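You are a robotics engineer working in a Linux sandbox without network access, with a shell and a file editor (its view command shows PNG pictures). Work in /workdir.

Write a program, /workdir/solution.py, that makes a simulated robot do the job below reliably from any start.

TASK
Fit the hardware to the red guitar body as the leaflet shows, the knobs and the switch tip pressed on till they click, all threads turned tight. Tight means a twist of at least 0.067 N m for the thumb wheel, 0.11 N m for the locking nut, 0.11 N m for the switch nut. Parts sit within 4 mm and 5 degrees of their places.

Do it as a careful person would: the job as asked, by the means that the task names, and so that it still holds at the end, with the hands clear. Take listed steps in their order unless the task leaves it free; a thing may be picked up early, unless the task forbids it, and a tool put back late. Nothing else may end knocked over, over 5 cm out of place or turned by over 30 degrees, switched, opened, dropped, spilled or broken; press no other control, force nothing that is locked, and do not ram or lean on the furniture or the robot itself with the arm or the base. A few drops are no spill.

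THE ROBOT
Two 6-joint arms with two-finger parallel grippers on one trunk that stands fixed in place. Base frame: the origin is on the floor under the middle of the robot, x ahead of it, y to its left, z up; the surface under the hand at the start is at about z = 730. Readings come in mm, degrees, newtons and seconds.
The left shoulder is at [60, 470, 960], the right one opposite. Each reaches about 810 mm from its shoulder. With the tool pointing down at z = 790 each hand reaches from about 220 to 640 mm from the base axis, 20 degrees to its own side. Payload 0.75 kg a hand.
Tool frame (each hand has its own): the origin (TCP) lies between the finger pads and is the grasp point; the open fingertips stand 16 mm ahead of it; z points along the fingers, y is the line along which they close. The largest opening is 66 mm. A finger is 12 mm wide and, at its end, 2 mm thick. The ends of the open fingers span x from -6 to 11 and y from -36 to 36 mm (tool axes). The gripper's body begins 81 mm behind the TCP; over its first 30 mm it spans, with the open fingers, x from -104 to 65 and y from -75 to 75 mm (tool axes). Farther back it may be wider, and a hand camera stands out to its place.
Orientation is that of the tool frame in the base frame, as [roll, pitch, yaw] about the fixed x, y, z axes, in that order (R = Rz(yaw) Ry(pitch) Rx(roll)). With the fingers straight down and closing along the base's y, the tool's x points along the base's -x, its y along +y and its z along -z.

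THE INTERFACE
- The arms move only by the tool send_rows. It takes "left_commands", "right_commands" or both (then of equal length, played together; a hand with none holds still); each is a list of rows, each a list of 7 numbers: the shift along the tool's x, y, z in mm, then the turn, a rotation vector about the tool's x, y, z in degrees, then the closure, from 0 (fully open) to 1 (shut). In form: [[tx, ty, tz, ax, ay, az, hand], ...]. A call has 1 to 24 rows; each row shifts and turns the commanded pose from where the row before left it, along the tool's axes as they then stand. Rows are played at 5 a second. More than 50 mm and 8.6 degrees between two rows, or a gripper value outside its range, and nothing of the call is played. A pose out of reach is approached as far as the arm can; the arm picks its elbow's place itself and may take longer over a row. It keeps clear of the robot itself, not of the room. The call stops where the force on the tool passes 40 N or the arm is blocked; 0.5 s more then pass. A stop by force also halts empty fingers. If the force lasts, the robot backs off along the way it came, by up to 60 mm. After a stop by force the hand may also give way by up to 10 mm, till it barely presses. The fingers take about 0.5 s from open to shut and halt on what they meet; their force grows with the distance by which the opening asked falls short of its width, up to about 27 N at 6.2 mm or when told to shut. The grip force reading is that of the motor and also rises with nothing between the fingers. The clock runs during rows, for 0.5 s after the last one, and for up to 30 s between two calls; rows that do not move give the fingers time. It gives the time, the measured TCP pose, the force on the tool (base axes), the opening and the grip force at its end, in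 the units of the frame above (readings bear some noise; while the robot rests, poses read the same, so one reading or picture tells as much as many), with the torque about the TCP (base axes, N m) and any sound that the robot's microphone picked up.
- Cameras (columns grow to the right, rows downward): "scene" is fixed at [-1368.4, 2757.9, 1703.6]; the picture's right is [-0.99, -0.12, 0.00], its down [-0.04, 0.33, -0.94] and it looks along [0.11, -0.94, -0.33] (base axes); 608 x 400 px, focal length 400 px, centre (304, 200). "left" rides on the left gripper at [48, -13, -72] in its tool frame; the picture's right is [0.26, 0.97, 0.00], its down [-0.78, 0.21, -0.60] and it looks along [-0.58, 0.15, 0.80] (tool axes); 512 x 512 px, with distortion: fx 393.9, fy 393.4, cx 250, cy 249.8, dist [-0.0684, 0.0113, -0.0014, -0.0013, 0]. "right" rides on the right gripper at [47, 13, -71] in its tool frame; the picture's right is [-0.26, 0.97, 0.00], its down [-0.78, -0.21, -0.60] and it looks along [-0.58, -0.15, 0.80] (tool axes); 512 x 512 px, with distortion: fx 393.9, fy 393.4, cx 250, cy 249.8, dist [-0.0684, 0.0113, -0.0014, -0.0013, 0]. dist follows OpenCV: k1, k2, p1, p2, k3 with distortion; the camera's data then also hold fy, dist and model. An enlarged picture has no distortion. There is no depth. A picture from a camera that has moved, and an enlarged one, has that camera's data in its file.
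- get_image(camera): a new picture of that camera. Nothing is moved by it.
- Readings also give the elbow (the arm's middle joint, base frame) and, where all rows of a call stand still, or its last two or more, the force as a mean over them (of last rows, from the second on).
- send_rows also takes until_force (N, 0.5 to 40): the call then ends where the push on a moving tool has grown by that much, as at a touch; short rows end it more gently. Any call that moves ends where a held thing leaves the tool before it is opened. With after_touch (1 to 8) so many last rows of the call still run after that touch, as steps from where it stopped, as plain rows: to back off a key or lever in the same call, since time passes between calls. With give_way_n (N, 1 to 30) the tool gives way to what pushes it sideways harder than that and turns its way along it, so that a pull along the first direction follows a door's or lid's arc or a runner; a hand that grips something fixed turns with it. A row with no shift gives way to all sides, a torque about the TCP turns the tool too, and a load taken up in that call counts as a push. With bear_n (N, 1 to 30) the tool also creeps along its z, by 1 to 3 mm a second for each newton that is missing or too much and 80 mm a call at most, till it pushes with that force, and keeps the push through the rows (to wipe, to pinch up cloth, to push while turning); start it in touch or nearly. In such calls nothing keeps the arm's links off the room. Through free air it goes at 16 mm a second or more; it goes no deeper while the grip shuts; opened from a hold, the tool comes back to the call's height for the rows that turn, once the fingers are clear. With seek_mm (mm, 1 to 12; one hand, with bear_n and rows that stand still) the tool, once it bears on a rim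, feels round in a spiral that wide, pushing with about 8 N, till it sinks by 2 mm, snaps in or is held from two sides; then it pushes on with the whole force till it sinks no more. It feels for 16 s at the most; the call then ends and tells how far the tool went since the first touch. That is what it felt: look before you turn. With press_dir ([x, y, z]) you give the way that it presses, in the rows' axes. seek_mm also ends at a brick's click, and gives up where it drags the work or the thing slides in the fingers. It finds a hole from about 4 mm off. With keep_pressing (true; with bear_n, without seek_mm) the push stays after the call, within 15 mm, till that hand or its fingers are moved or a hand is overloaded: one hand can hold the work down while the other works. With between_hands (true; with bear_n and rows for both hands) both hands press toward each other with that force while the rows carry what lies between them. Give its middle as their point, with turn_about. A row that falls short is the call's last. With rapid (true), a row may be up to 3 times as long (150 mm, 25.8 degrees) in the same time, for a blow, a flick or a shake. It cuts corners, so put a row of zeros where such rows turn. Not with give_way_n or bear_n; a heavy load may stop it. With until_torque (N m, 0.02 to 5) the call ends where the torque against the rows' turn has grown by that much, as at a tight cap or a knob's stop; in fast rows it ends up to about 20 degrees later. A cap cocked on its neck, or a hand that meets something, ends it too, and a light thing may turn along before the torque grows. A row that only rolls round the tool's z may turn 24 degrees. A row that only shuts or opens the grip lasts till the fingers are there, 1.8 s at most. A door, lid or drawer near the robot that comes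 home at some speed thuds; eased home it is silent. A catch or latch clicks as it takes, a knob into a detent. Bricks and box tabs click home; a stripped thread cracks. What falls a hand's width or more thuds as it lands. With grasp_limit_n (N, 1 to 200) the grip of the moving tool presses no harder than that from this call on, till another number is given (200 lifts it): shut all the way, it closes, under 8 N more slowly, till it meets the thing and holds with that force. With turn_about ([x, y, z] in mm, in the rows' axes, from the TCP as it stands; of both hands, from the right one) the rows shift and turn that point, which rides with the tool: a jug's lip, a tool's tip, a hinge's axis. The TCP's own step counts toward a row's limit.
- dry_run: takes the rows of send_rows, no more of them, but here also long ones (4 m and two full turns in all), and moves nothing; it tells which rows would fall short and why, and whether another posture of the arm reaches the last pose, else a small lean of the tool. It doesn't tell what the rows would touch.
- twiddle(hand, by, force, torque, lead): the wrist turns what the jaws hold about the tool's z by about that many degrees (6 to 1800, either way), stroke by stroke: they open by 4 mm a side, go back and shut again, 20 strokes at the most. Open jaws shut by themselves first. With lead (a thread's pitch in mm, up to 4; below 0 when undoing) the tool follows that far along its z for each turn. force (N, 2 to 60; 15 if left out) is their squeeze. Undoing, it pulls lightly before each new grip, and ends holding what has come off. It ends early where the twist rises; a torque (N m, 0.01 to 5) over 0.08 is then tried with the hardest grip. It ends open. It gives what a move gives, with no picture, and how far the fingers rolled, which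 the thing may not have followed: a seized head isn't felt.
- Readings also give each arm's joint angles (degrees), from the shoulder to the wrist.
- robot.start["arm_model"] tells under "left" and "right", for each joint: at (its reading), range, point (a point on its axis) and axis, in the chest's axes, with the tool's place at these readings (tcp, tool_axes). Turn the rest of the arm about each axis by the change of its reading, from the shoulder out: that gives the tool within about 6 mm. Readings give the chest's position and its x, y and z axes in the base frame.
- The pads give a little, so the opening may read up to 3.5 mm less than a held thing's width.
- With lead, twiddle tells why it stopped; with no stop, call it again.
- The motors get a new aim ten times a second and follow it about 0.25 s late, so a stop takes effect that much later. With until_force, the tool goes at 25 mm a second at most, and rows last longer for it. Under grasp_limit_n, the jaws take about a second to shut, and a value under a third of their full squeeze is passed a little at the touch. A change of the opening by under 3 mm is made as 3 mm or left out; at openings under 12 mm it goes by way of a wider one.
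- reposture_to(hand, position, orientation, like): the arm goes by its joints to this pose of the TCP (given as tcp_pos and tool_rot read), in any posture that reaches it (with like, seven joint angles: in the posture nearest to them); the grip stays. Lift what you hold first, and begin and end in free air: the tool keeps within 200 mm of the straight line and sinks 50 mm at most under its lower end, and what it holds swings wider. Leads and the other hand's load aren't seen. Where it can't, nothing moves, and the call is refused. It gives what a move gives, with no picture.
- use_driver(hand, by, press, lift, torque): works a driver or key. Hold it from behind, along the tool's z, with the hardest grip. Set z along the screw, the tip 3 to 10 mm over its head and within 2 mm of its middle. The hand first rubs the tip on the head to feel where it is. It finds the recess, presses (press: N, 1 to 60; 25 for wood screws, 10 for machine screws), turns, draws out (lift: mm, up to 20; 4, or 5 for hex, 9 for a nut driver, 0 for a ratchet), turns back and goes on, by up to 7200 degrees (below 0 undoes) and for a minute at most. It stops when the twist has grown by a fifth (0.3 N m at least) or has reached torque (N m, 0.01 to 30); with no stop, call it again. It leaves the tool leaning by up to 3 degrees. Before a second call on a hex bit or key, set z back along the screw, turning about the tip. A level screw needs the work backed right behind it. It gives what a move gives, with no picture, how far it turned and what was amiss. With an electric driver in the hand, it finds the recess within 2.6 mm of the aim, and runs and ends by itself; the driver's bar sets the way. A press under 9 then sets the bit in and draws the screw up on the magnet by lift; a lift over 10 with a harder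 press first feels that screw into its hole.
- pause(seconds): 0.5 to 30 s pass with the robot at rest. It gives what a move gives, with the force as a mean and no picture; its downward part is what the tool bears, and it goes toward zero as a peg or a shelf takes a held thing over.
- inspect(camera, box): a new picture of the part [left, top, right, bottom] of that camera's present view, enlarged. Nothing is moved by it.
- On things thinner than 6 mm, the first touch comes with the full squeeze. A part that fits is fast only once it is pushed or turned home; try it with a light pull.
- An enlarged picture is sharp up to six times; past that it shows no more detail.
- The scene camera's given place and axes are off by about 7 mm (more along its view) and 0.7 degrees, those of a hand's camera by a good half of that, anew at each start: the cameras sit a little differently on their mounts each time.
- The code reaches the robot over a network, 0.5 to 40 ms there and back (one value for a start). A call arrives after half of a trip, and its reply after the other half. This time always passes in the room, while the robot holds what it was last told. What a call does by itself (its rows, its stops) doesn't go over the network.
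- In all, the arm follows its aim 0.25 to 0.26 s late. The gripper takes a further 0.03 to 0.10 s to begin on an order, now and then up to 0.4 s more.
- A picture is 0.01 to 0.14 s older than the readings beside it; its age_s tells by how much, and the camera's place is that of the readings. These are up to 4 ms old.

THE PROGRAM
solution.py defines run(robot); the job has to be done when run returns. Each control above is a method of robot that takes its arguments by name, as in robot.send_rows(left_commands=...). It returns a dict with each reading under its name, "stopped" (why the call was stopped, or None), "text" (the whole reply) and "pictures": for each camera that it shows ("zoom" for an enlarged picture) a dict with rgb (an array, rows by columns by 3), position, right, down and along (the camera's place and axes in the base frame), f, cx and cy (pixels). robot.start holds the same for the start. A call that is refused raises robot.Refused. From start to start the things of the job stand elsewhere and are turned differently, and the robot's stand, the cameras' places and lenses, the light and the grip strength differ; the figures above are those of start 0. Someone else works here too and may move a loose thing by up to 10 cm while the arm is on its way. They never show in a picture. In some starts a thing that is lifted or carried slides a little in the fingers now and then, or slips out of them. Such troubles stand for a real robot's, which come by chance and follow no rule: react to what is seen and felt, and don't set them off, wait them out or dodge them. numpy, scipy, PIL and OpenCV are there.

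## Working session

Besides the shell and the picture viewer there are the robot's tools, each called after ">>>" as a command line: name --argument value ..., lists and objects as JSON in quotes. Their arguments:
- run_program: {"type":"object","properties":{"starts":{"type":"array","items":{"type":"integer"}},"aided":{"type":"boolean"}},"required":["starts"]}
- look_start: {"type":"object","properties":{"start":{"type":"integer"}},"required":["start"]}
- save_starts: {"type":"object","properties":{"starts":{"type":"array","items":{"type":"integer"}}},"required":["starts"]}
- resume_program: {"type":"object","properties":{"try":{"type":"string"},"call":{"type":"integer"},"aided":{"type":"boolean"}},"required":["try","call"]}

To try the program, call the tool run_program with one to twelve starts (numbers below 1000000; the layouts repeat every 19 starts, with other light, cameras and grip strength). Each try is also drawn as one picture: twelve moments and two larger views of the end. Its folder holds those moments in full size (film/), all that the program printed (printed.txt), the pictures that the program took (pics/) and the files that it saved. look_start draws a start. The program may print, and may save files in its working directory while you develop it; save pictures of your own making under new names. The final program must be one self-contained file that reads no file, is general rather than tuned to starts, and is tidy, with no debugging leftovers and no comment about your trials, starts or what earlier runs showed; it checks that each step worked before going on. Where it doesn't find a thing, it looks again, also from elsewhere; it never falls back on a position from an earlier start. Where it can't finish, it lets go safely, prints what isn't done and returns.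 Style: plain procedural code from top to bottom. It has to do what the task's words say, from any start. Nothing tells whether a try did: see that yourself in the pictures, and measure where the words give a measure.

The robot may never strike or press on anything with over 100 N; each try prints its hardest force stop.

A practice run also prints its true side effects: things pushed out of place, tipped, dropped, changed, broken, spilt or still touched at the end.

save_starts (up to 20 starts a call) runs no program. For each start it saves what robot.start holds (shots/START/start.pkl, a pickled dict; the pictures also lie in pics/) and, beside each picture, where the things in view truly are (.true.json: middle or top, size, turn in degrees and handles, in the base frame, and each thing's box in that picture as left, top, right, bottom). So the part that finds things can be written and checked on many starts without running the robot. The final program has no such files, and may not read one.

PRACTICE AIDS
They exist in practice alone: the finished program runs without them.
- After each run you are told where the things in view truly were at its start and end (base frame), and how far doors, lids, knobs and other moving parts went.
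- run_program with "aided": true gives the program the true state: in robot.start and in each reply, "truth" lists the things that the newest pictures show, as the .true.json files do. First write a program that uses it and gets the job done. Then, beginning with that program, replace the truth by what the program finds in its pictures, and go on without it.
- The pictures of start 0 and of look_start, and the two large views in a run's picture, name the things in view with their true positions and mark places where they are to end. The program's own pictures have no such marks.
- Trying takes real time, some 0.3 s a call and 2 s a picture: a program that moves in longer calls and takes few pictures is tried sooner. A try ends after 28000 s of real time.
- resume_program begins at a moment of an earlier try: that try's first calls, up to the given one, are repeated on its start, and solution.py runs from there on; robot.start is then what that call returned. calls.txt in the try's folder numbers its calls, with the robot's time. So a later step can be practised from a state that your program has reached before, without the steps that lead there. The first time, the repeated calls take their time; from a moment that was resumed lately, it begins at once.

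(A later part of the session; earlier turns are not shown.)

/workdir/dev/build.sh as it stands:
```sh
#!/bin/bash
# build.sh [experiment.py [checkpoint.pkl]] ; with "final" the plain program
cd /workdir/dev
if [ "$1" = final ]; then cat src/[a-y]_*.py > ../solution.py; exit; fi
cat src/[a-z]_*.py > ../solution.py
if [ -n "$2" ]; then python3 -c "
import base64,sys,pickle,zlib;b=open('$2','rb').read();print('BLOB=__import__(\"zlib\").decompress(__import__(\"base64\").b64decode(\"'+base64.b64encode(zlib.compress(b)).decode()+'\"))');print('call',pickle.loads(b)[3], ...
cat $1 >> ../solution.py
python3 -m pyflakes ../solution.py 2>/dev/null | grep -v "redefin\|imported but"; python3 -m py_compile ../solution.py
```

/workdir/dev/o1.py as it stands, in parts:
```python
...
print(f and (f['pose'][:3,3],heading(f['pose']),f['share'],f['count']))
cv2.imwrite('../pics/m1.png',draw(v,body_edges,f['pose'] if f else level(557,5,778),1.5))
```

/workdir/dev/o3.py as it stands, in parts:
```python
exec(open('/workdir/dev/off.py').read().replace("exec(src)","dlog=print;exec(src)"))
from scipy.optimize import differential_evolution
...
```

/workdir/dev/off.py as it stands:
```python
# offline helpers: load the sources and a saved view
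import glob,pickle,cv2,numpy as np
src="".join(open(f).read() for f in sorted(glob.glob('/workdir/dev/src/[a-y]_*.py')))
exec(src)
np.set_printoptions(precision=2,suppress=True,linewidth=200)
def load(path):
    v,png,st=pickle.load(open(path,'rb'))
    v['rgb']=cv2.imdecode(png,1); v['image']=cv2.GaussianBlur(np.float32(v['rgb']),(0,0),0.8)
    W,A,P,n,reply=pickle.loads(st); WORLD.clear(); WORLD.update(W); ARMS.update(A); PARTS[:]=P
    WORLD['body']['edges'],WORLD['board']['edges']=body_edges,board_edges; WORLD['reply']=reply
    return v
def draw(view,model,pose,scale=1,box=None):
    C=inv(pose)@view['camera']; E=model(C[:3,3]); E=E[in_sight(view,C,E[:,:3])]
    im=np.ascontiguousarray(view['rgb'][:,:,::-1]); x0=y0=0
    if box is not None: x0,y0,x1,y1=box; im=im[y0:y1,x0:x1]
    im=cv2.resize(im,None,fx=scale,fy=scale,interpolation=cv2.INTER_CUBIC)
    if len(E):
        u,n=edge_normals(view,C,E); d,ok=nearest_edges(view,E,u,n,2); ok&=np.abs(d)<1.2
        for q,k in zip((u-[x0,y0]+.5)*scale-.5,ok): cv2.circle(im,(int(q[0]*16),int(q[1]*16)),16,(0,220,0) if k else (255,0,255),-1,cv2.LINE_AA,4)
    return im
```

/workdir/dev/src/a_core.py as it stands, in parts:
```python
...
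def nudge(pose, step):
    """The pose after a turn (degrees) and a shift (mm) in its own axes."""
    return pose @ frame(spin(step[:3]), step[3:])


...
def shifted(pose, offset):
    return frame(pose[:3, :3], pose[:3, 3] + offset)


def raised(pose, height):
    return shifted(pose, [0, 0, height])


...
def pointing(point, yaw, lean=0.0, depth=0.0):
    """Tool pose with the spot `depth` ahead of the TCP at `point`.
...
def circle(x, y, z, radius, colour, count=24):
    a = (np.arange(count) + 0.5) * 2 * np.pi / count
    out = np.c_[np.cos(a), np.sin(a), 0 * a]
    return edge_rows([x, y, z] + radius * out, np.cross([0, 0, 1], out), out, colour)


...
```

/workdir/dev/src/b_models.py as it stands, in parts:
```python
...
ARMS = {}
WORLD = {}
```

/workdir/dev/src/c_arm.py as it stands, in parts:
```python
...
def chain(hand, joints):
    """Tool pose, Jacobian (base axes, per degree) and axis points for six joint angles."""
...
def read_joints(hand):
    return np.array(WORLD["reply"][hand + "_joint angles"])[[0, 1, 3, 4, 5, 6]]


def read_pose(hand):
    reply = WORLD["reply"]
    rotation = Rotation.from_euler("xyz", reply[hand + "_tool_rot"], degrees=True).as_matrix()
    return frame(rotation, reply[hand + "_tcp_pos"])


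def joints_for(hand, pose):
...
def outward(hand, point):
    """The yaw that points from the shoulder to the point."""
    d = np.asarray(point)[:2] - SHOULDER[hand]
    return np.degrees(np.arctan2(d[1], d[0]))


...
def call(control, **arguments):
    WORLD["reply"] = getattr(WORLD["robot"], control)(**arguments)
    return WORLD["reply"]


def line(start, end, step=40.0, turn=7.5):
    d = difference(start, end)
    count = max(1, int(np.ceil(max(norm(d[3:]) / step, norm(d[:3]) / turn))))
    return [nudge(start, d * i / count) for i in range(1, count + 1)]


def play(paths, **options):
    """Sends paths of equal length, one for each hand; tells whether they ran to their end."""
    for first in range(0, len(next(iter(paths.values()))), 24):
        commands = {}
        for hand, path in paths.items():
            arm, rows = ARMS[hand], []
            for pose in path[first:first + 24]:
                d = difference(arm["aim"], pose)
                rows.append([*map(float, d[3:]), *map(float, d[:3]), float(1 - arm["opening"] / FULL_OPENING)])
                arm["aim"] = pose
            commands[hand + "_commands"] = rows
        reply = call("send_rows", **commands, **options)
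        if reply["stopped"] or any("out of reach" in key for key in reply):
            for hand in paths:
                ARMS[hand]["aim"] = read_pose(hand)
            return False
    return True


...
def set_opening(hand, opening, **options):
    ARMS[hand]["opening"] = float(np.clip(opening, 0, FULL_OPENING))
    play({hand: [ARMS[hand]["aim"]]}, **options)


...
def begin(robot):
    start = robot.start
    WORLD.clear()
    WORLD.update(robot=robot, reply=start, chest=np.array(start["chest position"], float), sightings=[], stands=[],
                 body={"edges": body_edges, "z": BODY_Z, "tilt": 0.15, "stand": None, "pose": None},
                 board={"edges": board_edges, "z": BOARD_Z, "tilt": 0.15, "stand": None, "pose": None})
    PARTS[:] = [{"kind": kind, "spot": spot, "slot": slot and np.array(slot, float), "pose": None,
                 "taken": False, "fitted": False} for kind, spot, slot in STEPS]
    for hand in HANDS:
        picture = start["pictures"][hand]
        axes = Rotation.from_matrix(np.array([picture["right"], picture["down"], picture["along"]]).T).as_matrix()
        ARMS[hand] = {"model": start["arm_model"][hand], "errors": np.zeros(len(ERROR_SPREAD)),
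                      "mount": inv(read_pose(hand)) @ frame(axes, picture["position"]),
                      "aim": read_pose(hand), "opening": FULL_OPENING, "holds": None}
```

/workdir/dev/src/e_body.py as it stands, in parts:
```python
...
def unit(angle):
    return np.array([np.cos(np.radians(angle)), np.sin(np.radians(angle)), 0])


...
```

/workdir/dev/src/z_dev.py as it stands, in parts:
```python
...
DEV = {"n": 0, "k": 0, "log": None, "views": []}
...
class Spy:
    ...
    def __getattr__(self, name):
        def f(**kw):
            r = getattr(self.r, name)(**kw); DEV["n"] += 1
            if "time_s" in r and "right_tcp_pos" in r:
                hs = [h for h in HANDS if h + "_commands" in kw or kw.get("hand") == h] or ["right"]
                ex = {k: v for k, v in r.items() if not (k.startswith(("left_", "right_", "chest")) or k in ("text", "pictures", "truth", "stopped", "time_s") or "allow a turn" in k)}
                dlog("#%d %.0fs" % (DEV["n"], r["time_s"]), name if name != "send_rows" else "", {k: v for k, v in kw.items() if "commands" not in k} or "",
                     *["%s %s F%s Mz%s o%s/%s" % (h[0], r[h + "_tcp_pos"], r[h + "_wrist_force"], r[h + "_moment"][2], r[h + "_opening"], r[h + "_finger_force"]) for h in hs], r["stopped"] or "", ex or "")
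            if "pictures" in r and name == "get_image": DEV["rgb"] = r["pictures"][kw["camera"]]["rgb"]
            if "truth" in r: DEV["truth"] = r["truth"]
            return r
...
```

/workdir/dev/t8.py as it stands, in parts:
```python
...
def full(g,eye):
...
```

```bash
cd /workdir; grep -v "^    f" runs/018_start3/dev.txt | cut -c1-150
```

```text
#40 66s   l [520.5, 54.0, 831.4] F[2.7, -2.4, 2.7] Mz-0.02 o29.9/0.0  
#41 67s   l [517.3, 51.6, 804.4] F[1.9, -1.8, 2.4] Mz-0.03 o29.9/0.0  
#42 68s   l [517.4, 51.8, 803.6] F[2.8, -1.2, 5.8] Mz-0.07 o5.2/30.7  
#43 70s   l [509.3, 54.0, 803.4] F[23.7, -9.6, 1.3] Mz-0.08 o5.2/31.0  
       [10.18 -2.03 -1.1 ] [-1.44 -1.61 -4.04] lag [-39.71 -28.94   0.7 ]
#44 72s   l [485.6, 60.6, 801.5] F[20.5, -7.7, -0.2] Mz-0.01 o5.2/32.0  
       [ 5.57 -0.08 -2.92] [-1.7  -1.43 -4.16] lag [-41.56 -30.25   2.83]
#45 74s   l [434.9, 45.6, 798.5] F[-0.4, 0.1, 2.2] Mz-0.01 o0.0/24.2 stopped in row 4 (left hand): the held thing left the tool; the commanded pose is
#46 75s   l [434.9, 45.6, 798.5] F[0.3, -1.0, 0.8] Mz0.01 o0.0/24.2  
#47 76s   l [435.8, 46.4, 798.5] F[-0.9, 1.2, 1.1] Mz-0.02 o29.9/0.0  
#48 77s   l [433.8, 48.9, 853.7] F[0.3, 0.3, -4.5] Mz-0.03 o29.9/0.0  
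#49 80s   l [290.0, 327.1, 944.9] F[0.1, -0.1, 4.0] Mz-0.04 o66.1/0.0  
#50 84s   r [393.3, -75.3, 931.9] F[-1.8, -1.9, 2.0] Mz0.0 o66.1/0.1  
BODY [525.74  15.   778.1 ] 5.4 [ 0.07  0.12 57.3 ]
#52 87s   r [482.4, 57.5, 831.9] F[1.2, 1.5, 3.8] Mz0.01 o29.9/0.0  
#53 89s   r [484.0, 58.1, 804.0] F[0.6, 2.8, 2.8] Mz0.0 o29.9/0.0  
#54 90s   r [483.8, 57.6, 802.6] F[-8.1, -9.0, 2.7] Mz-0.01 o5.2/30.9  
#55 92s   r [472.7, 50.2, 802.1] F[20.8, 16.2, 0.7] Mz0.01 o5.2/31.5  
       [ 9.32  2.67 -0.69] [ 1.96 -1.23  2.72] lag [-40.18  21.53   0.65]
#56 93s   r [450.6, 37.7, 802.1] F[21.1, 14.7, -0.2] Mz-0.07 o5.2/31.2  
       [ 7.47 -0.33 -0.58] [ 2.22 -1.26  3.26] lag [-44.36  23.46   0.71]
#57 94s   r [428.4, 25.9, 801.6] F[19.5, 11.4, 0.7] Mz-0.04 o5.2/31.2  
       [ 5.59 -2.64 -0.95] [ 2.51 -1.    3.47] lag [-47.67  26.15   1.25]
#58 96s   r [407.4, 15.6, 800.3] F[17.3, 10.9, 1.3] Mz0.02 o5.2/30.2  
       [ 4.94 -3.47 -2.14] [ 2.67 -0.84  3.6 ] lag [-49.26  27.35   2.67]
#59 98s   r [363.1, 22.9, 797.8] F[-0.3, -1.2, 0.8] Mz0.01 o0.0/24.5 stopped in row 4 (right hand): the held thing left the tool; the commanded pose i
#60 98s   r [363.1, 22.9, 797.8] F[-1.0, -0.6, 0.4] Mz0.03 o0.0/23.7  
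#61 99s   r [365.9, 21.6, 797.9] F[-0.1, 0.0, 1.1] Mz0.04 o29.9/0.0  
#62 101s   r [363.3, 18.7, 854.6] F[-0.1, 0.8, -5.3] Mz0.05 o29.9/0.1  
#63 103s   r [342.9, -94.4, 938.1] F[0.6, 1.7, 3.1] Mz0.04 o66.1/0.0  
BODY [461.9   -8.86 778.59] 19.3 [ 0.04  0.01 57.3 ]
#65 107s   r [527.1, -124.6, 814.8] F[1.7, 1.0, 2.4] Mz0.13 o0.0/24.0  
#66 108s   r [528.7, -124.7, 802.3] F[2.0, 0.2, 3.4] Mz0.04 o0.0/24.1  
#67 110s   r [527.5, -126.9, 784.3] F[-4.9, -3.2, 2.2] Mz0.06 o0.0/23.5  
#68 112s   r [540.0, -111.4, 784.3] F[-17.5, -20.2, 15.3] Mz-0.01 o0.0/23.6  
       [-0.92 -5.43 -2.04] [1.21 0.9  2.32] lag [-16.97  29.16   2.07]
#69 113s   r [548.2, -108.3, 784.2] F[4.6, 2.7, 0.0] Mz0.07 o0.0/0.0 stopped in row 4 (right hand): the force on the tool passed its limit at 40 N (th
#70 114s   r [547.1, -107.0, 784.2] F[3.9, 1.1, 1.1] Mz0.05 o0.0/0.1  {'stops so far': '1, the hardest at 40 N'}
#71 115s   r [538.3, -113.0, 784.2] F[9.2, 6.4, -0.3] Mz0.04 o0.0/0.1  {'stops so far': '1, the hardest at 40 N'}
#72 116s   r [530.6, -118.0, 840.0] F[1.1, 0.9, -4.7] Mz-0.04 o0.0/0.1  {'stops so far': '1, the hardest at 40 N'}
#73 119s   r [354.4, -135.7, 935.8] F[-1.3, -0.2, 1.9] Mz-0.01 o66.1/0.0  {'stops so far': '1, the hardest at 40 N'}
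BODY [466.44  -3.54 778.24] 22.3 [ 0.    0.24 57.3 ]
== checkpoint half 74
#75 122s   r [411.9, 27.2, 831.8] F[0.6, 0.3, 3.1] Mz0.04 o29.9/0.0  {'stops so far': '1, the hardest at 40 N'}
#76 124s   r [414.5, 25.1, 802.7] F[-0.3, 0.5, 2.3] Mz0.03 o29.9/0.1  {'stops so far': '1, the hardest at 40 N'}
#77 124s   r [412.6, 24.9, 797.4] F[6.2, 10.3, 5.5] Mz0.03 o12.5/31.2  {'stops so far': '1, the hardest at 40 N'}
#78 126s   r [402.7, 14.3, 796.5] F[17.6, 17.0, -1.0] Mz-0.01 o12.8/31.3  {'stops so far': '1, the hardest at 40 N'}
       [ 6.34  3.87 -5.68] [ 0.57 -1.22  1.73] lag [-22.82   7.68   5.59]
#79 128s   r [374.2, 1.1, 796.1] F[-2.0, -2.9, 0.4] Mz0.02 o0.0/24.3 stopped in row 4 (right hand): the held thing left the tool; the commanded pose i
#80 129s   r [374.2, 1.1, 796.2] F[-1.2, -2.4, -0.7] Mz0.06 o0.0/24.4  {'stops so far': '1, the hardest at 40 N'}
#81 130s   r [375.2, 0.7, 796.4] F[-1.0, -2.0, -0.9] Mz-0.02 o29.9/0.0  {'stops so far': '1, the hardest at 40 N'}
#82 131s   r [373.3, -1.2, 852.2] F[0.9, 1.7, -4.6] Mz0.03 o29.9/0.0  {'stops so far': '1, the hardest at 40 N'}
#83 133s   r [370.9, -85.4, 938.0] F[1.3, 0.2, 2.8] Mz-0.01 o66.1/0.0  {'stops so far': '1, the hardest at 40 N'}
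#85 136s   r [387.8, -120.3, 962.2] F[1.9, 3.5, 2.5] Mz0.03 o66.1/0.1  {'stops so far': '1, the hardest at 40 N'}
BODY [456.36 -11.12 778.28] 25.2 [ 0.14  0.08 57.3 ]
== checkpoint station 86
```

```bash
cd /workdir/dev; python3 - <<'E'
s=open('src/z_dev.py').read()
s=s.replace('''            if "time_s" in r and "right_tcp_pos" in r:
''','''            if "time_s" in r and "right_tcp_pos" in r:
                with open("calls.pkl", "ab") as fh: pickle.dump((DEV["n"], name, kw, {k: v for k, v in r.items() if k not in ("pictures", "truth")}), fh)
''').replace('''("text", "pictures", "truth", "stopped", "time_s")''','''("text", "pictures", "truth", "stopped", "time_s", "stops so far") or k.startswith("stopped")''')
open('src/z_dev.py','w').write(s)
E
cat > x5.py <<'E'
def run(robot):
    begin(Spy(robot))
    pickle.dump({k: v for k, v in robot.start.items() if k != "pictures"}, open("start.pkl", "wb"))
    h = "right"; A = ARMS[h]
    play({"left": line(ARMS["left"]["aim"], pointing([290, 330, 940], 0))})
    def go(p, step=40): play({h: line(A["aim"], p, step)})
    rng = np.random.default_rng(0)
    for P in (pointing([400, -60, 830], 60), pointing([420, -400, 800], 0), pointing([500, -40, 850], 45, 30)):
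        go(raised(P, 60)); go(P, 10)
        for o in (30, 30, 0, 0, 30): set_opening(h, o)
        call("pause", seconds=3)
        for axis in (unit(outward(h, P[:3, 3])), unit(outward(h, P[:3, 3]) + 90), np.array([0, 0, 1.])):
            for s in (2, 4, 6, 9, 12, 9, 6, 3, 0, -3, -6, -9, -12, -6, 0):
                go(shifted(P, s * axis))
            set_opening(h, 0); set_opening(h, 30)
        for k in range(3):
            for s in (2, 4, 0, -2, -4, 0):
                go(nudge(P, np.eye(6)[k] * s))
        go(raised(P, 60))
    # loaded: press the closed fingers on the bench
    P = pointing([300, -330, 770], 30); A["opening"] = 0
    go(raised(P, 100)); go(P, 10)
    for z in range(765, 700, -5): go(pointing([300, -330, z], 30))
    for z in range(710, 790, 10): go(pointing([300, -330, z], 30))
    go(raised(P, 100))
E
./build.sh x5.py
```

```text
(no output)
```

>>> run_program --starts '[2]'

```text
start 2: the program ran to its end; ended at 218 s after 259 calls; force stops 9, the hardest at 61 N; side effects: none; picture: runs/019_start2/film.png
truly, at the start (base frame, mm): open-coil pickup middle [387.0, 272.0, 742.0], turned -66.0 degrees; pickup ring middle [698.0, -396.0, 749.0], turned -104.0 degrees; covered pickup middle [426.0, 352.0, 742.0], turned -80.0 degrees; pickup ring middle [675.0, -493.0, 749.0], turned -104.0 degrees; guitar bridge middle [701.0, 261.0, 736.0], turned -66.0 degrees; tailpiece middle [684.0, 344.0, 737.0], turned -95.0 degrees; switch washer middle [615.0, -356.0, 748.0], turned -104.0 degrees; thumb wheel middle [560.0, -328.0, 749.0], turned -104.0 degrees; locking nut middle [534.0, -437.0, 746.0], turned -104.0 degrees; thumb wheel middle [547.0, -383.0, 749.0], turned -104.0 degrees; locking nut middle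 [521.0, -491.0, 746.0], turned -104.0 degrees; volume knob middle [502.0, -314.0, 747.0], turned -104.0 degrees; volume knob middle [476.0, -423.0, 747.0], turned -104.0 degrees; tone knob middle [489.0, -368.0, 747.0], turned -104.0 degrees; tone knob middle [463.0, -477.0, 747.0], turned -104.0 degrees; switch nut middle [599.0, -424.0, 751.0], turned -104.0 degrees
truly, at the end (base frame, mm): open-coil pickup middle [387.0, 272.0, 742.0], turned -66.0 degrees; covered pickup middle [426.0, 352.0, 742.0], turned -80.0 degrees; pickup ring middle [675.0, -493.0, 749.0], turned -104.0 degrees; guitar bridge middle [701.0, 261.0, 736.0], turned -66.0 degrees; tailpiece middle [684.0, 344.0, 737.0], turned -95.0 degrees; tone knob middle [463.0, -477.0, 747.0], turned -104.0 degrees; valve middle [453.0, 475.0, 779.0], turned -90.0 degrees; valve holder middle [453.0, 475.0, 739.0], turned -90.0 degrees; parts board middle [599.0, -424.0, 740.0], turned -104.0 degrees; scrap tray middle [583.0, 460.0, 746.0], turned -90.0 degrees; valve cage middle [486.0, 690.0, 855.0], turned -90.0 degrees; guitar body middle [557.0, -30.0, 770.0], turned -90.0 degrees
```

```bash
cd /workdir; head -n 90 runs/019_start2/dev.txt | cut -c1-130; grep -n stopped runs/019_start2/dev.txt | cut -c1-200; tail -n 26 runs/019_start2/dev.txt | cut -c1-130
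```

```text
#1 2s   l [288.9, 327.3, 938.4] F[5.5, -3.2, 0.4] Mz-0.02 o66.0/0.1  
#2 5s   r [401.4, -63.0, 888.4] F[-4.9, -6.2, 0.3] Mz-0.03 o66.0/0.0  
#3 7s   r [402.1, -59.8, 833.2] F[1.5, 1.8, 2.9] Mz-0.02 o66.0/0.1  
#4 8s   r [401.8, -60.4, 831.7] F[1.1, 2.9, 3.1] Mz0.02 o30.0/0.0  
#5 8s   r [401.7, -60.4, 831.5] F[0.8, 1.4, 2.4] Mz-0.03 o30.0/0.1  
#6 9s   r [401.6, -60.5, 831.2] F[0.4, 0.9, 2.9] Mz-0.02 o0.0/20.7  
#7 10s   r [401.4, -60.7, 830.9] F[0.3, 1.0, 2.2] Mz-0.03 o0.0/21.5  
#8 11s   r [401.3, -60.8, 830.7] F[1.3, 0.2, 1.4] Mz-0.04 o30.0/0.1  
#9 14s pause {'seconds': 3} r [401.1, -61.1, 830.1] F[0.5, 0.2, 0.2] Mz-0.03 o30.0/0.1  
#10 15s   r [401.5, -60.8, 829.1] F[-6.8, -8.9, 0.9] Mz0.03 o30.0/0.0  
#11 16s   r [402.2, -59.5, 829.5] F[-7.3, -9.3, 0.2] Mz-0.02 o30.0/0.1  
#12 17s   r [403.9, -57.6, 829.0] F[-7.5, -9.9, 1.0] Mz-0.02 o30.0/0.1  
#13 17s   r [406.2, -54.7, 829.1] F[-8.0, -9.3, 0.7] Mz-0.01 o30.0/0.1  
#14 18s   r [408.1, -52.5, 829.0] F[-8.1, -8.8, 0.1] Mz0.02 o30.0/0.0  
#15 19s   r [406.8, -54.4, 825.4] F[5.7, 5.7, -0.3] Mz0.02 o30.0/0.0  
#16 20s   r [404.3, -57.2, 820.5] F[6.8, 8.3, -0.8] Mz0.01 o30.0/0.1  
#17 20s   r [402.0, -60.0, 816.3] F[9.7, 11.8, -2.7] Mz-0.04 o30.0/0.0  
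#18 21s   r [399.8, -62.5, 816.7] F[9.2, 11.3, -2.5] Mz0.01 o30.0/0.2  
#19 22s   r [397.9, -64.9, 816.0] F[9.1, 11.2, -2.9] Mz-0.04 o30.0/0.0  
#20 22s   r [396.0, -67.0, 817.0] F[8.3, 10.2, -2.8] Mz-0.04 o30.0/0.1  
#21 23s   r [394.2, -69.3, 816.9] F[8.2, 11.0, -2.6] Mz0.03 o30.0/0.1  
#22 24s   r [392.1, -71.8, 817.1] F[8.6, 9.5, -3.5] Mz0.0 o30.0/0.1  
#23 24s   r [395.1, -68.3, 823.2] F[-4.2, -4.8, -1.2] Mz0.01 o30.0/0.1  
#24 25s   r [399.3, -62.8, 828.3] F[-7.0, -9.6, 0.5] Mz0.01 o30.0/0.1  
#25 26s   r [399.9, -61.4, 828.5] F[-7.5, -8.4, -0.2] Mz0.03 o0.0/21.0  
#26 27s   r [400.8, -62.0, 828.3] F[-7.3, -8.3, 0.5] Mz-0.02 o30.0/0.1  
#27 28s   r [399.1, -60.7, 828.5] F[-7.5, -8.8, 0.5] Mz-0.03 o30.0/0.1  
#28 29s   r [398.7, -60.3, 828.5] F[-6.3, -8.1, -0.2] Mz0.03 o30.0/0.0  
#29 29s   r [397.3, -58.9, 828.6] F[-3.8, -5.2, 1.1] Mz0.02 o30.0/0.1  
#30 30s   r [394.4, -56.6, 828.5] F[-3.8, -5.1, 0.6] Mz0.03 o30.0/0.0  
#31 31s   r [392.5, -54.8, 828.5] F[-5.7, -8.5, -0.7] Mz0.03 o30.0/0.1  
#32 31s   r [392.5, -54.7, 828.5] F[-6.6, -8.0, 0.6] Mz-0.01 o30.0/0.1  
#33 32s   r [394.5, -56.4, 828.3] F[-3.4, -3.2, 0.6] Mz-0.01 o30.0/0.1  
#34 33s   r [397.0, -58.5, 828.7] F[0.8, 1.2, 0.7] Mz0.01 o30.0/0.2  
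#35 34s   r [399.7, -60.7, 828.7] F[-3.7, -2.8, 1.4] Mz0.0 o30.0/0.1  
#36 34s   r [401.7, -62.4, 828.6] F[-1.0, -0.4, 0.6] Mz-0.01 o30.0/0.0  
#37 35s   r [404.3, -64.8, 828.4] F[-3.1, -4.3, 1.6] Mz0.03 o30.0/0.0  
#38 36s   r [406.1, -66.1, 828.3] F[-3.1, -4.1, 0.4] Mz0.02 o30.0/0.1  
#39 36s   r [408.5, -68.4, 828.4] F[-6.5, -7.3, 0.6] Mz0.0 o30.0/0.0  
#40 37s   r [406.4, -66.4, 828.5] F[-2.7, -3.5, -0.2] Mz0.03 o30.0/0.0  
#41 38s   r [401.4, -62.4, 828.4] F[-4.2, -6.1, 1.0] Mz0.05 o30.0/0.0  
#42 39s   r [402.0, -61.6, 828.2] F[3.1, 3.2, 1.4] Mz0.02 o0.0/20.8  
#43 40s   r [400.8, -62.1, 828.2] F[-6.4, -7.2, 0.6] Mz-0.01 o30.0/0.1  
#44 41s   r [400.4, -62.5, 828.6] F[-6.9, -9.2, -0.2] Mz-0.03 o30.0/0.0  
#45 41s   r [400.5, -62.5, 828.6] F[-4.6, -6.1, -0.7] Mz0.01 o30.0/0.1  
#46 42s   r [400.1, -62.7, 829.7] F[-5.3, -7.8, -0.9] Mz-0.01 o30.0/0.0  
#47 43s   r [399.4, -63.5, 830.3] F[-3.1, -5.0, -2.1] Mz-0.03 o30.0/0.0  
#48 44s   r [399.2, -63.9, 831.0] F[-3.4, -4.6, -2.2] Mz-0.01 o30.0/0.0  
#49 44s   r [399.6, -63.2, 831.8] F[-0.3, -0.4, 0.1] Mz-0.01 o30.0/0.1  
#50 45s   r [400.9, -62.0, 831.6] F[4.4, 3.8, 0.4] Mz-0.01 o30.0/0.0  
#51 46s   r [401.0, -61.6, 830.2] F[3.9, 4.1, 1.1] Mz0.0 o30.0/0.1  
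#52 46s   r [401.8, -60.9, 830.0] F[1.6, 0.9, 1.9] Mz-0.02 o30.0/0.1  
#53 47s   r [402.0, -60.4, 829.2] F[0.1, 0.5, 2.7] Mz0.03 o30.0/0.1  
#54 48s   r [402.1, -60.0, 826.8] F[-0.2, 0.3, 3.1] Mz0.01 o30.0/0.0  
#55 49s   r [402.0, -60.1, 823.0] F[-0.2, -0.1, 2.4] Mz-0.01 o30.0/0.0  
#56 49s   r [402.8, -59.4, 820.8] F[0.8, -0.1, 2.7] Mz-0.03 o30.0/0.1  
#57 50s   r [401.8, -60.8, 820.8] F[-1.1, -1.3, 0.4] Mz-0.01 o30.0/0.1  
#58 51s   r [400.4, -62.2, 820.8] F[1.5, 2.7, -1.0] Mz-0.02 o30.0/0.1  
#59 52s   r [400.6, -62.0, 820.6] F[7.4, 9.1, -0.9] Mz0.0 o0.0/21.0  
#60 53s   r [400.2, -61.7, 820.6] F[3.7, 5.8, -1.9] Mz0.0 o30.0/0.1  
#61 53s   r [400.3, -62.5, 819.3] F[6.1, 8.4, -1.9] Mz-0.02 o30.0/0.1  
#62 54s   r [400.3, -63.2, 817.5] F[7.5, 10.0, -2.4] Mz-0.04 o30.0/0.0  
#63 55s   r [397.6, -64.3, 817.5] F[-2.3, -2.3, -2.9] Mz0.01 o30.0/0.1  
#64 56s   r [398.0, -63.0, 819.7] F[-1.2, -1.7, -2.0] Mz0.02 o30.0/0.1  
#65 56s   r [398.8, -63.2, 823.5] F[-5.4, -5.5, -1.4] Mz0.0 o30.0/0.0  
#66 57s   r [400.4, -61.0, 822.8] F[5.4, 7.3, -0.3] Mz-0.03 o30.0/0.0  
#67 58s   r [401.1, -62.2, 828.9] F[-7.8, -9.2, -0.7] Mz0.01 o30.0/0.0  
#68 59s   r [400.9, -62.8, 828.7] F[-8.0, -9.7, 0.6] Mz-0.01 o30.0/0.1  
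#69 59s   r [399.3, -62.1, 816.4] F[8.8, 10.0, -2.1] Mz-0.01 o30.0/0.0  
#70 60s   r [398.6, -61.5, 816.0] F[8.9, 10.2, -3.1] Mz0.01 o30.0/0.0  
#71 61s   r [398.3, -61.9, 816.2] F[9.2, 10.9, -2.9] Mz0.01 o30.0/0.1  
#72 62s   r [399.9, -62.3, 827.9] F[-7.1, -9.0, 0.3] Mz-0.04 o30.0/0.0  
#73 62s   r [401.0, -62.6, 828.1] F[-7.0, -8.6, 0.6] Mz-0.01 o30.0/0.1  
#74 63s   r [400.7, -62.2, 828.1] F[-0.5, -0.8, 1.2] Mz-0.01 o30.0/0.0  
#75 64s   r [400.4, -62.0, 828.2] F[-6.9, -7.1, 0.0] Mz0.04 o30.0/0.0  
#76 64s   r [400.6, -61.5, 828.2] F[-0.8, -1.2, 1.0] Mz-0.05 o30.0/0.0  
#77 65s   r [401.1, -61.8, 828.1] F[-3.5, -5.7, 0.6] Mz-0.05 o30.0/0.0  
#78 66s   r [400.7, -61.5, 828.0] F[-3.5, -4.9, 1.0] Mz0.03 o30.0/0.0  
#79 67s   r [399.1, -63.9, 872.5] F[1.4, 0.9, -3.3] Mz0.04 o30.0/0.1  
#80 69s   r [419.4, -398.2, 857.5] F[8.4, 1.1, -1.8] Mz0.08 o30.0/0.1  
#81 71s   r [420.7, -398.0, 802.7] F[1.6, 1.3, 2.8] Mz0.04 o30.0/0.1  
#82 72s   r [420.6, -398.1, 802.5] F[1.3, 1.0, 3.1] Mz0.03 o30.0/0.1  
#83 72s   r [420.5, -398.1, 802.3] F[1.3, 0.7, 2.4] Mz0.04 o30.0/0.2  
#84 74s   r [420.2, -398.2, 801.9] F[-0.5, 0.0, 2.9] Mz-0.04 o0.0/21.0  
#85 74s   r [420.1, -398.2, 801.8] F[0.8, -0.3, 1.6] Mz-0.04 o0.0/20.9  
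#86 75s   r [420.0, -398.2, 801.6] F[0.9, -0.7, 2.0] Mz-0.02 o30.0/0.1  
#87 79s pause {'seconds': 3} r [419.8, -398.3, 801.2] F[-1.2, 0.4, 1.7] Mz0.0 o30.0/0.1  
#88 80s   r [419.5, -398.4, 800.5] F[-5.8, 0.0, 1.7] Mz-0.08 o30.0/0.0  
#89 80s   r [421.5, -398.1, 800.1] F[-5.8, -0.5, 1.3] Mz0.0 o30.0/0.0  
#90 81s   r [422.9, -397.7, 800.8] F[-7.2, -1.4, 1.1] Mz0.0 o30.0/0.1  
245:#245 206s   r [303.2, -327.6, 745.4] F[-0.3, -0.7, 0.7] Mz0.03 o0.0/0.3 stopped in row 1 (right hand): the force on the tool passed its limit at 47 N (the readings are from after the stop); the co
246:#246 207s   r [303.4, -328.0, 745.3] F[-1.5, -0.7, 4.9] Mz0.05 o0.0/0.1 stopped in row 1 (right hand): the force on the tool passed its limit at 61 N (the readings are from after the stop); the co
247:#247 208s   r [303.4, -328.1, 745.3] F[-1.8, -2.5, 5.8] Mz-0.02 o0.0/0.0 stopped in row 1 (right hand): the force on the tool passed its limit at 53 N (the readings are from after the stop); the c
248:#248 209s   r [303.3, -328.2, 745.0] F[-1.5, -1.1, 6.3] Mz-0.03 o0.0/0.2 stopped in row 1 (right hand): the force on the tool passed its limit at 50 N (the readings are from after the stop); the c
249:#249 210s   r [303.3, -328.3, 745.0] F[-0.9, -0.4, 6.1] Mz-0.04 o0.0/0.0 stopped in row 1 (right hand): the force on the tool passed its limit at 52 N (the readings are from after the stop); the c
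250:#250 211s   r [303.3, -328.2, 745.0] F[-1.4, -0.6, 6.2] Mz-0.02 o0.0/0.0 stopped in row 2 (right hand): the force on the tool passed its limit at 51 N (the readings are from after the stop); the c
251:#251 211s   r [303.2, -328.3, 745.1] F[-3.3, -0.7, 2.4] Mz-0.1 o0.0/0.0 stopped in row 1 (right hand): the force on the tool passed its limit at 57 N (the readings are from after the stop); the co
252:#252 212s   r [303.3, -328.1, 745.1] F[-2.1, -2.1, 4.6] Mz-0.1 o0.0/0.0 stopped in row 1 (right hand): the force on the tool passed its limit at 53 N (the readings are from after the stop); the co
253:#253 213s   r [303.3, -328.0, 745.1] F[-1.5, -0.1, 5.7] Mz0.08 o0.0/0.1 stopped in row 1 (right hand): the force on the tool passed its limit at 57 N (the readings are from after the stop); the co
#234 194s   r [501.0, -41.5, 847.2] F[0.3, 1.1, 1.7] Mz-0.01 o30.0/0.0  
#235 195s   r [498.6, -43.5, 888.1] F[0.3, 0.4, -4.9] Mz0.04 o30.0/0.1  
#236 198s   r [303.4, -326.4, 869.6] F[5.7, 2.6, -2.7] Mz-0.07 o0.0/21.1  
#237 200s   r [304.6, -328.2, 773.3] F[1.3, 0.9, 3.5] Mz0.05 o0.0/21.0  
#238 201s   r [304.8, -328.2, 768.9] F[0.8, 0.8, 2.3] Mz0.03 o0.0/21.5  
#239 202s   r [304.7, -328.2, 763.2] F[2.2, 0.4, 3.2] Mz-0.01 o0.0/21.1  
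#240 202s   r [304.6, -328.1, 758.5] F[1.7, 1.3, 3.1] Mz0.02 o0.0/21.0  
#241 203s   r [304.2, -328.4, 753.6] F[1.2, 1.5, 3.8] Mz0.01 o0.0/20.6  
#242 204s   r [304.4, -328.5, 748.8] F[1.7, 1.4, 2.2] Mz-0.02 o0.0/21.3  
#243 205s   r [303.8, -329.0, 745.0] F[0.0, -1.6, 13.1] Mz0.03 o0.0/20.9  
#244 205s   r [304.0, -329.1, 744.8] F[-6.7, -5.8, 38.2] Mz0.01 o0.0/20.6  
#245 206s   r [303.2, -327.6, 745.4] F[-0.3, -0.7, 0.7] Mz0.03 o0.0/0.3 stopped in row 1 (right hand): the force on the tool passe
#246 207s   r [303.4, -328.0, 745.3] F[-1.5, -0.7, 4.9] Mz0.05 o0.0/0.1 stopped in row 1 (right hand): the force on the tool passe
#247 208s   r [303.4, -328.1, 745.3] F[-1.8, -2.5, 5.8] Mz-0.02 o0.0/0.0 stopped in row 1 (right hand): the force on the tool pass
#248 209s   r [303.3, -328.2, 745.0] F[-1.5, -1.1, 6.3] Mz-0.03 o0.0/0.2 stopped in row 1 (right hand): the force on the tool pass
#249 210s   r [303.3, -328.3, 745.0] F[-0.9, -0.4, 6.1] Mz-0.04 o0.0/0.0 stopped in row 1 (right hand): the force on the tool pass
#250 211s   r [303.3, -328.2, 745.0] F[-1.4, -0.6, 6.2] Mz-0.02 o0.0/0.0 stopped in row 2 (right hand): the force on the tool pass
#251 211s   r [303.2, -328.3, 745.1] F[-3.3, -0.7, 2.4] Mz-0.1 o0.0/0.0 stopped in row 1 (right hand): the force on the tool passe
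#252 212s   r [303.3, -328.1, 745.1] F[-2.1, -2.1, 4.6] Mz-0.1 o0.0/0.0 stopped in row 1 (right hand): the force on the tool passe
#253 213s   r [303.3, -328.0, 745.1] F[-1.5, -0.1, 5.7] Mz0.08 o0.0/0.1 stopped in row 1 (right hand): the force on the tool passe
#254 214s   r [303.5, -328.0, 745.0] F[-3.8, -1.5, 20.8] Mz-0.06 o0.0/0.1  
#255 215s   r [300.0, -330.1, 745.9] F[2.8, 1.6, -6.0] Mz-0.05 o0.0/0.0  
#256 216s   r [300.5, -329.7, 756.8] F[4.0, 2.5, -5.8] Mz-0.06 o0.0/0.1  
#257 216s   r [299.9, -330.0, 765.6] F[4.0, 1.6, -5.2] Mz-0.09 o0.0/0.1  
#258 217s   r [299.4, -330.4, 776.5] F[3.4, 2.0, -6.4] Mz-0.09 o0.0/0.1  
#259 218s   r [296.2, -332.6, 862.8] F[-0.5, -0.5, -4.8] Mz-0.06 o0.0/0.0  
```

```bash
cd /workdir/dev; sed -i 's/^exec(src)/dlog=print; exec(src)/' off.py; sed -i 's/.replace("exec(src)","dlog=print;exec(src)")//' o3.py; cat > o4.py <<'E'
exec(open('/workdir/dev/off.py').read())
import matplotlib; matplotlib.use('Agg'); import matplotlib.pyplot as plt
def calls(run):
    out=[]; fh=open('../runs/%s/calls.pkl'%run,'rb')
    while True:
        try: out.append(pickle.load(fh))
        except EOFError: return out
st=pickle.load(open('../runs/019_start2/start.pkl','rb')); h='right'
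WORLD.update(reply=st,chest=np.array(st['chest position'])); ARMS[h]={'model':st['arm_model'][h]}
cmd=read_pose(h); R=[]
for n,name,kw,r in calls('019_start2'):
    for row in kw.get(h+'_commands',[]): cmd=nudge(cmd,np.r_[row[3:6],row[:3]])
    WORLD['reply']=r
    if r.get('stopped'): cmd=read_pose(h)
    q=joints_for(h,read_pose(h)); qc=joints_for(h,cmd); J=chain(h,q)[1]
    tau=J[:3].T@np.array(r[h+'_moment'])+np.degrees(J[3:]).T@np.array(r[h+'_wrist_force'])/1000
    R.append(np.r_[n,qc-q,-tau,q,q-read_joints(h)])
R=np.array(R); print(R[:,19:].std(0))
fig,ax=plt.subplots(3,4,figsize=(16,10)); ax=ax.ravel()
for j in range(6):
    ax[j].scatter(R[1:244,1+j],R[1:244,7+j],c=R[1:244,0],s=10); ax[j].grid(); ax[j].set_title('joint %d: lag deg vs torque'%j)
    ax[6+j].plot(R[1:,0],R[1:,1+j],'.-'); ax[6+j].grid(); ax[6+j].set_title('lag %d'%j)
plt.tight_layout(); plt.savefig('../pics/m1.png',dpi=80)
print(R[236:256,:13])
E
python3 o4.py
```

```text
Traceback (most recent call last):
  File "/workdir/dev/o4.py", line 2, in <module>
    import matplotlib; matplotlib.use('Agg'); import matplotlib.pyplot as plt
    ^^^^^^^^^^^^^^^^^
ModuleNotFoundError: No module named 'matplotlib'
```

View /workdir/pics/m1.png

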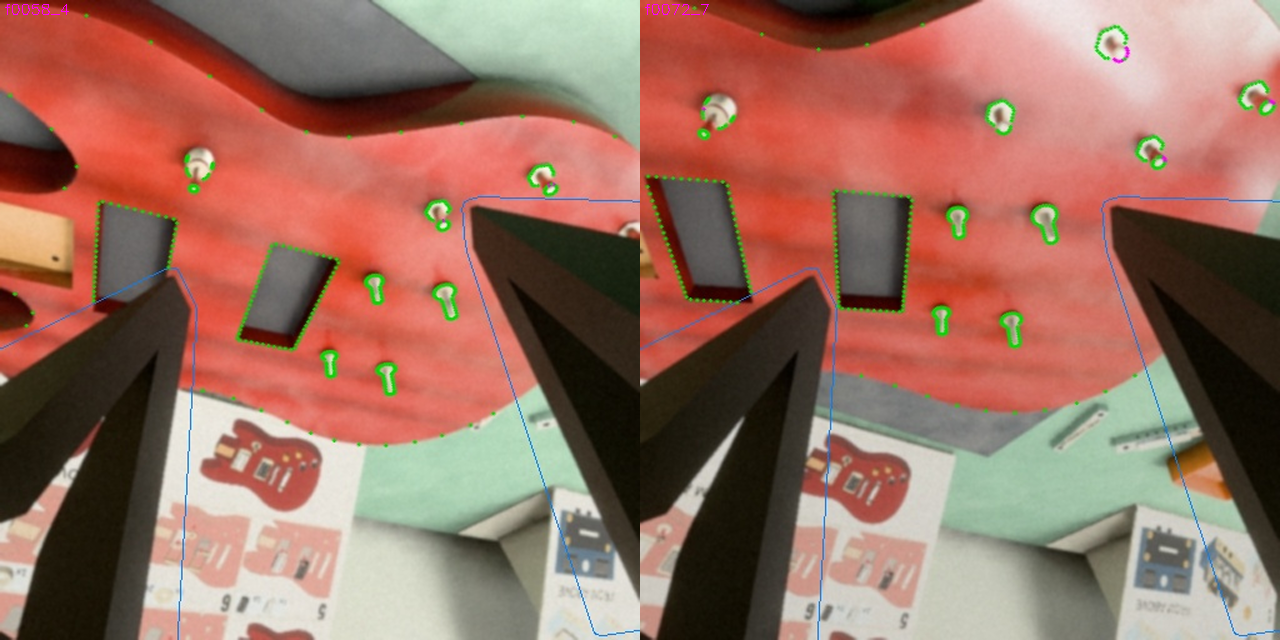

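```bash
cd /workdir/dev; cat >> off.py <<'E'
def calls(run):
    out=[]; fh=open('/workdir/runs/%s/calls.pkl'%run,'rb')
    while True:
        try: out.append(pickle.load(fh))
        except EOFError: return out
def plot(x,y,title='',c=None,lines=False,size=(400,300)):
    im=np.full((size[1],size[0],3),255,np.uint8); x,y=np.asarray(x,float),np.asarray(y,float)
    lo=np.array([x.min(),y.min()]); sp=np.array([np.ptp(x),np.ptp(y)])+1e-9
    f=lambda a,b:(int(35+(a-lo[0])/sp[0]*(size[0]-45)),int(size[1]-20-(b-lo[1])/sp[1]*(size[1]-40)))
    for k in (0,1):
        st=10**np.floor(np.log10(sp[k]/3)); st*=1 if sp[k]/st<8 else 2 if sp[k]/st<16 else 5
        for t in np.arange(np.ceil(lo[k]/st),(lo[k]+sp[k])/st)*st:
            p=f(t,lo[1]) if k==0 else f(lo[0],t); q=f(t,lo[1]+sp[1]) if k==0 else f(lo[0]+sp[0],t)
            cv2.line(im,p,q,(220,)*3); cv2.putText(im,'%g'%round(t,4),(p[0]-8,p[1]+14) if k==0 else (1,p[1]+4),0,.35,(0,0,0))
    c=np.arange(len(x)) if c is None else np.asarray(c,float); col=cv2.applyColorMap(np.uint8(255*(c-c.min())/(np.ptp(c)+1e-9))[:,None],cv2.COLORMAP_JET)[:,0]
    for i in range(len(x)):
        cv2.circle(im,f(x[i],y[i]),2,tuple(map(int,col[i])),-1)
        if lines and i: cv2.line(im,f(x[i-1],y[i-1]),f(x[i],y[i]),(150,)*3)
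    cv2.putText(im,title,(40,13),0,.45,(0,0,0)); return im
def grid(ims,cols,out='/workdir/pics/m1.png'):
    ims=list(ims)
    while len(ims)%cols: ims.append(np.zeros_like(ims[0]))
    cv2.imwrite(out,np.vstack([np.hstack(ims[i:i+cols]) for i in range(0,len(ims),cols)]))
E
python3 - <<'E'
s=open('o4.py').read()
a=s.index('import matplotlib'); b=s.index('st=pickle'); s=s[:a]+s[b:]
a=s.index('fig,ax'); b=s.index('print(R[236')
s=s[:a]+"grid([plot(R[1:242,1+j],R[1:242,7+j],'joint %d lag vs torque'%j) for j in range(6)]+[plot(R[1:,0],R[1:,1+j],'lag %d'%j,lines=True) for j in range(6)],3)\n"+s[b:]
open('o4.py','w').write(s)
E
python3 o4.py
```

```text
[0.04 0.04 0.06 0.05 0.06 0.06]
[[237.     0.23   0.35   0.62  -0.21  -0.38   0.51  -0.09   1.1    1.07   0.05   0.14   0.05]
 [238.     0.25   0.47   0.65  -0.22  -0.52   0.54  -0.11   0.66   0.64  -0.01   0.03   0.03]
 [239.     0.24   0.36   0.62  -0.22  -0.37   0.54   0.22   1.15   1.26   0.06   0.26  -0.01]
 [240.     0.21   0.44   0.6   -0.23  -0.44   0.52  -0.1    1.12   1.23   0.01   0.24   0.02]
 [241.     0.22   0.49   0.55  -0.24  -0.54   0.54  -0.21   1.19   1.08  -0.05   0.11   0.01]
 [242.     0.26   0.57   0.49  -0.25  -0.46   0.59  -0.08   0.89   1.11  -0.03   0.25  -0.02]
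 [243.     0.29   0.87   0.37  -0.26  -0.74   0.62   0.36   3.2    0.89   0.14  -0.45   0.03]
 [244.     0.32   1.92   0.24  -0.26  -1.55   0.67   0.46   8.25  -0.16   0.14  -2.3    0.01]
 [245.     0.     0.     0.     0.     0.     0.     0.1    0.01  -0.26   0.07  -0.17   0.03]
 [246.     0.     0.     0.     0.     0.     0.    -0.09   1.15  -0.07   0.06  -0.2    0.05]
 [247.     0.     0.     0.     0.     0.     0.     0.37   1.11  -0.55   0.08  -0.46  -0.02]
 [248.     0.     0.     0.     0.     0.     0.     0.08   1.43  -0.06  -0.01  -0.3   -0.03]
 [249.     0.     0.     0.     0.     0.     0.     0.01   1.51   0.28  -0.05  -0.17  -0.04]
 [250.     0.     0.     0.     0.     0.     0.    -0.03   1.46   0.07  -0.04  -0.24  -0.02]
 [251.     0.     0.     0.     0.     0.     0.    -0.2    0.17  -1.06  -0.18  -0.46  -0.1 ]
 [252.     0.     0.     0.     0.     0.     0.     0.31   0.82  -0.66  -0.04  -0.41  -0.1 ]
 [253.     0.     0.     0.     0.     0.     0.    -0.27   1.24  -0.02   0.02  -0.32   0.08]
 [254.     0.07   1.06  -0.1   -0.24   0.24  -0.11  -0.11   4.62   0.24  -0.12  -1.09  -0.06]
 [255.     0.09  -0.89   0.1   -0.25   0.69  -0.08   0.06  -0.78   1.01  -0.05   0.84  -0.05]
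 [256.     0.07  -0.69   0.05  -0.23   0.73  -0.12   0.02  -0.45   1.67  -0.07   1.14  -0.06]]
```

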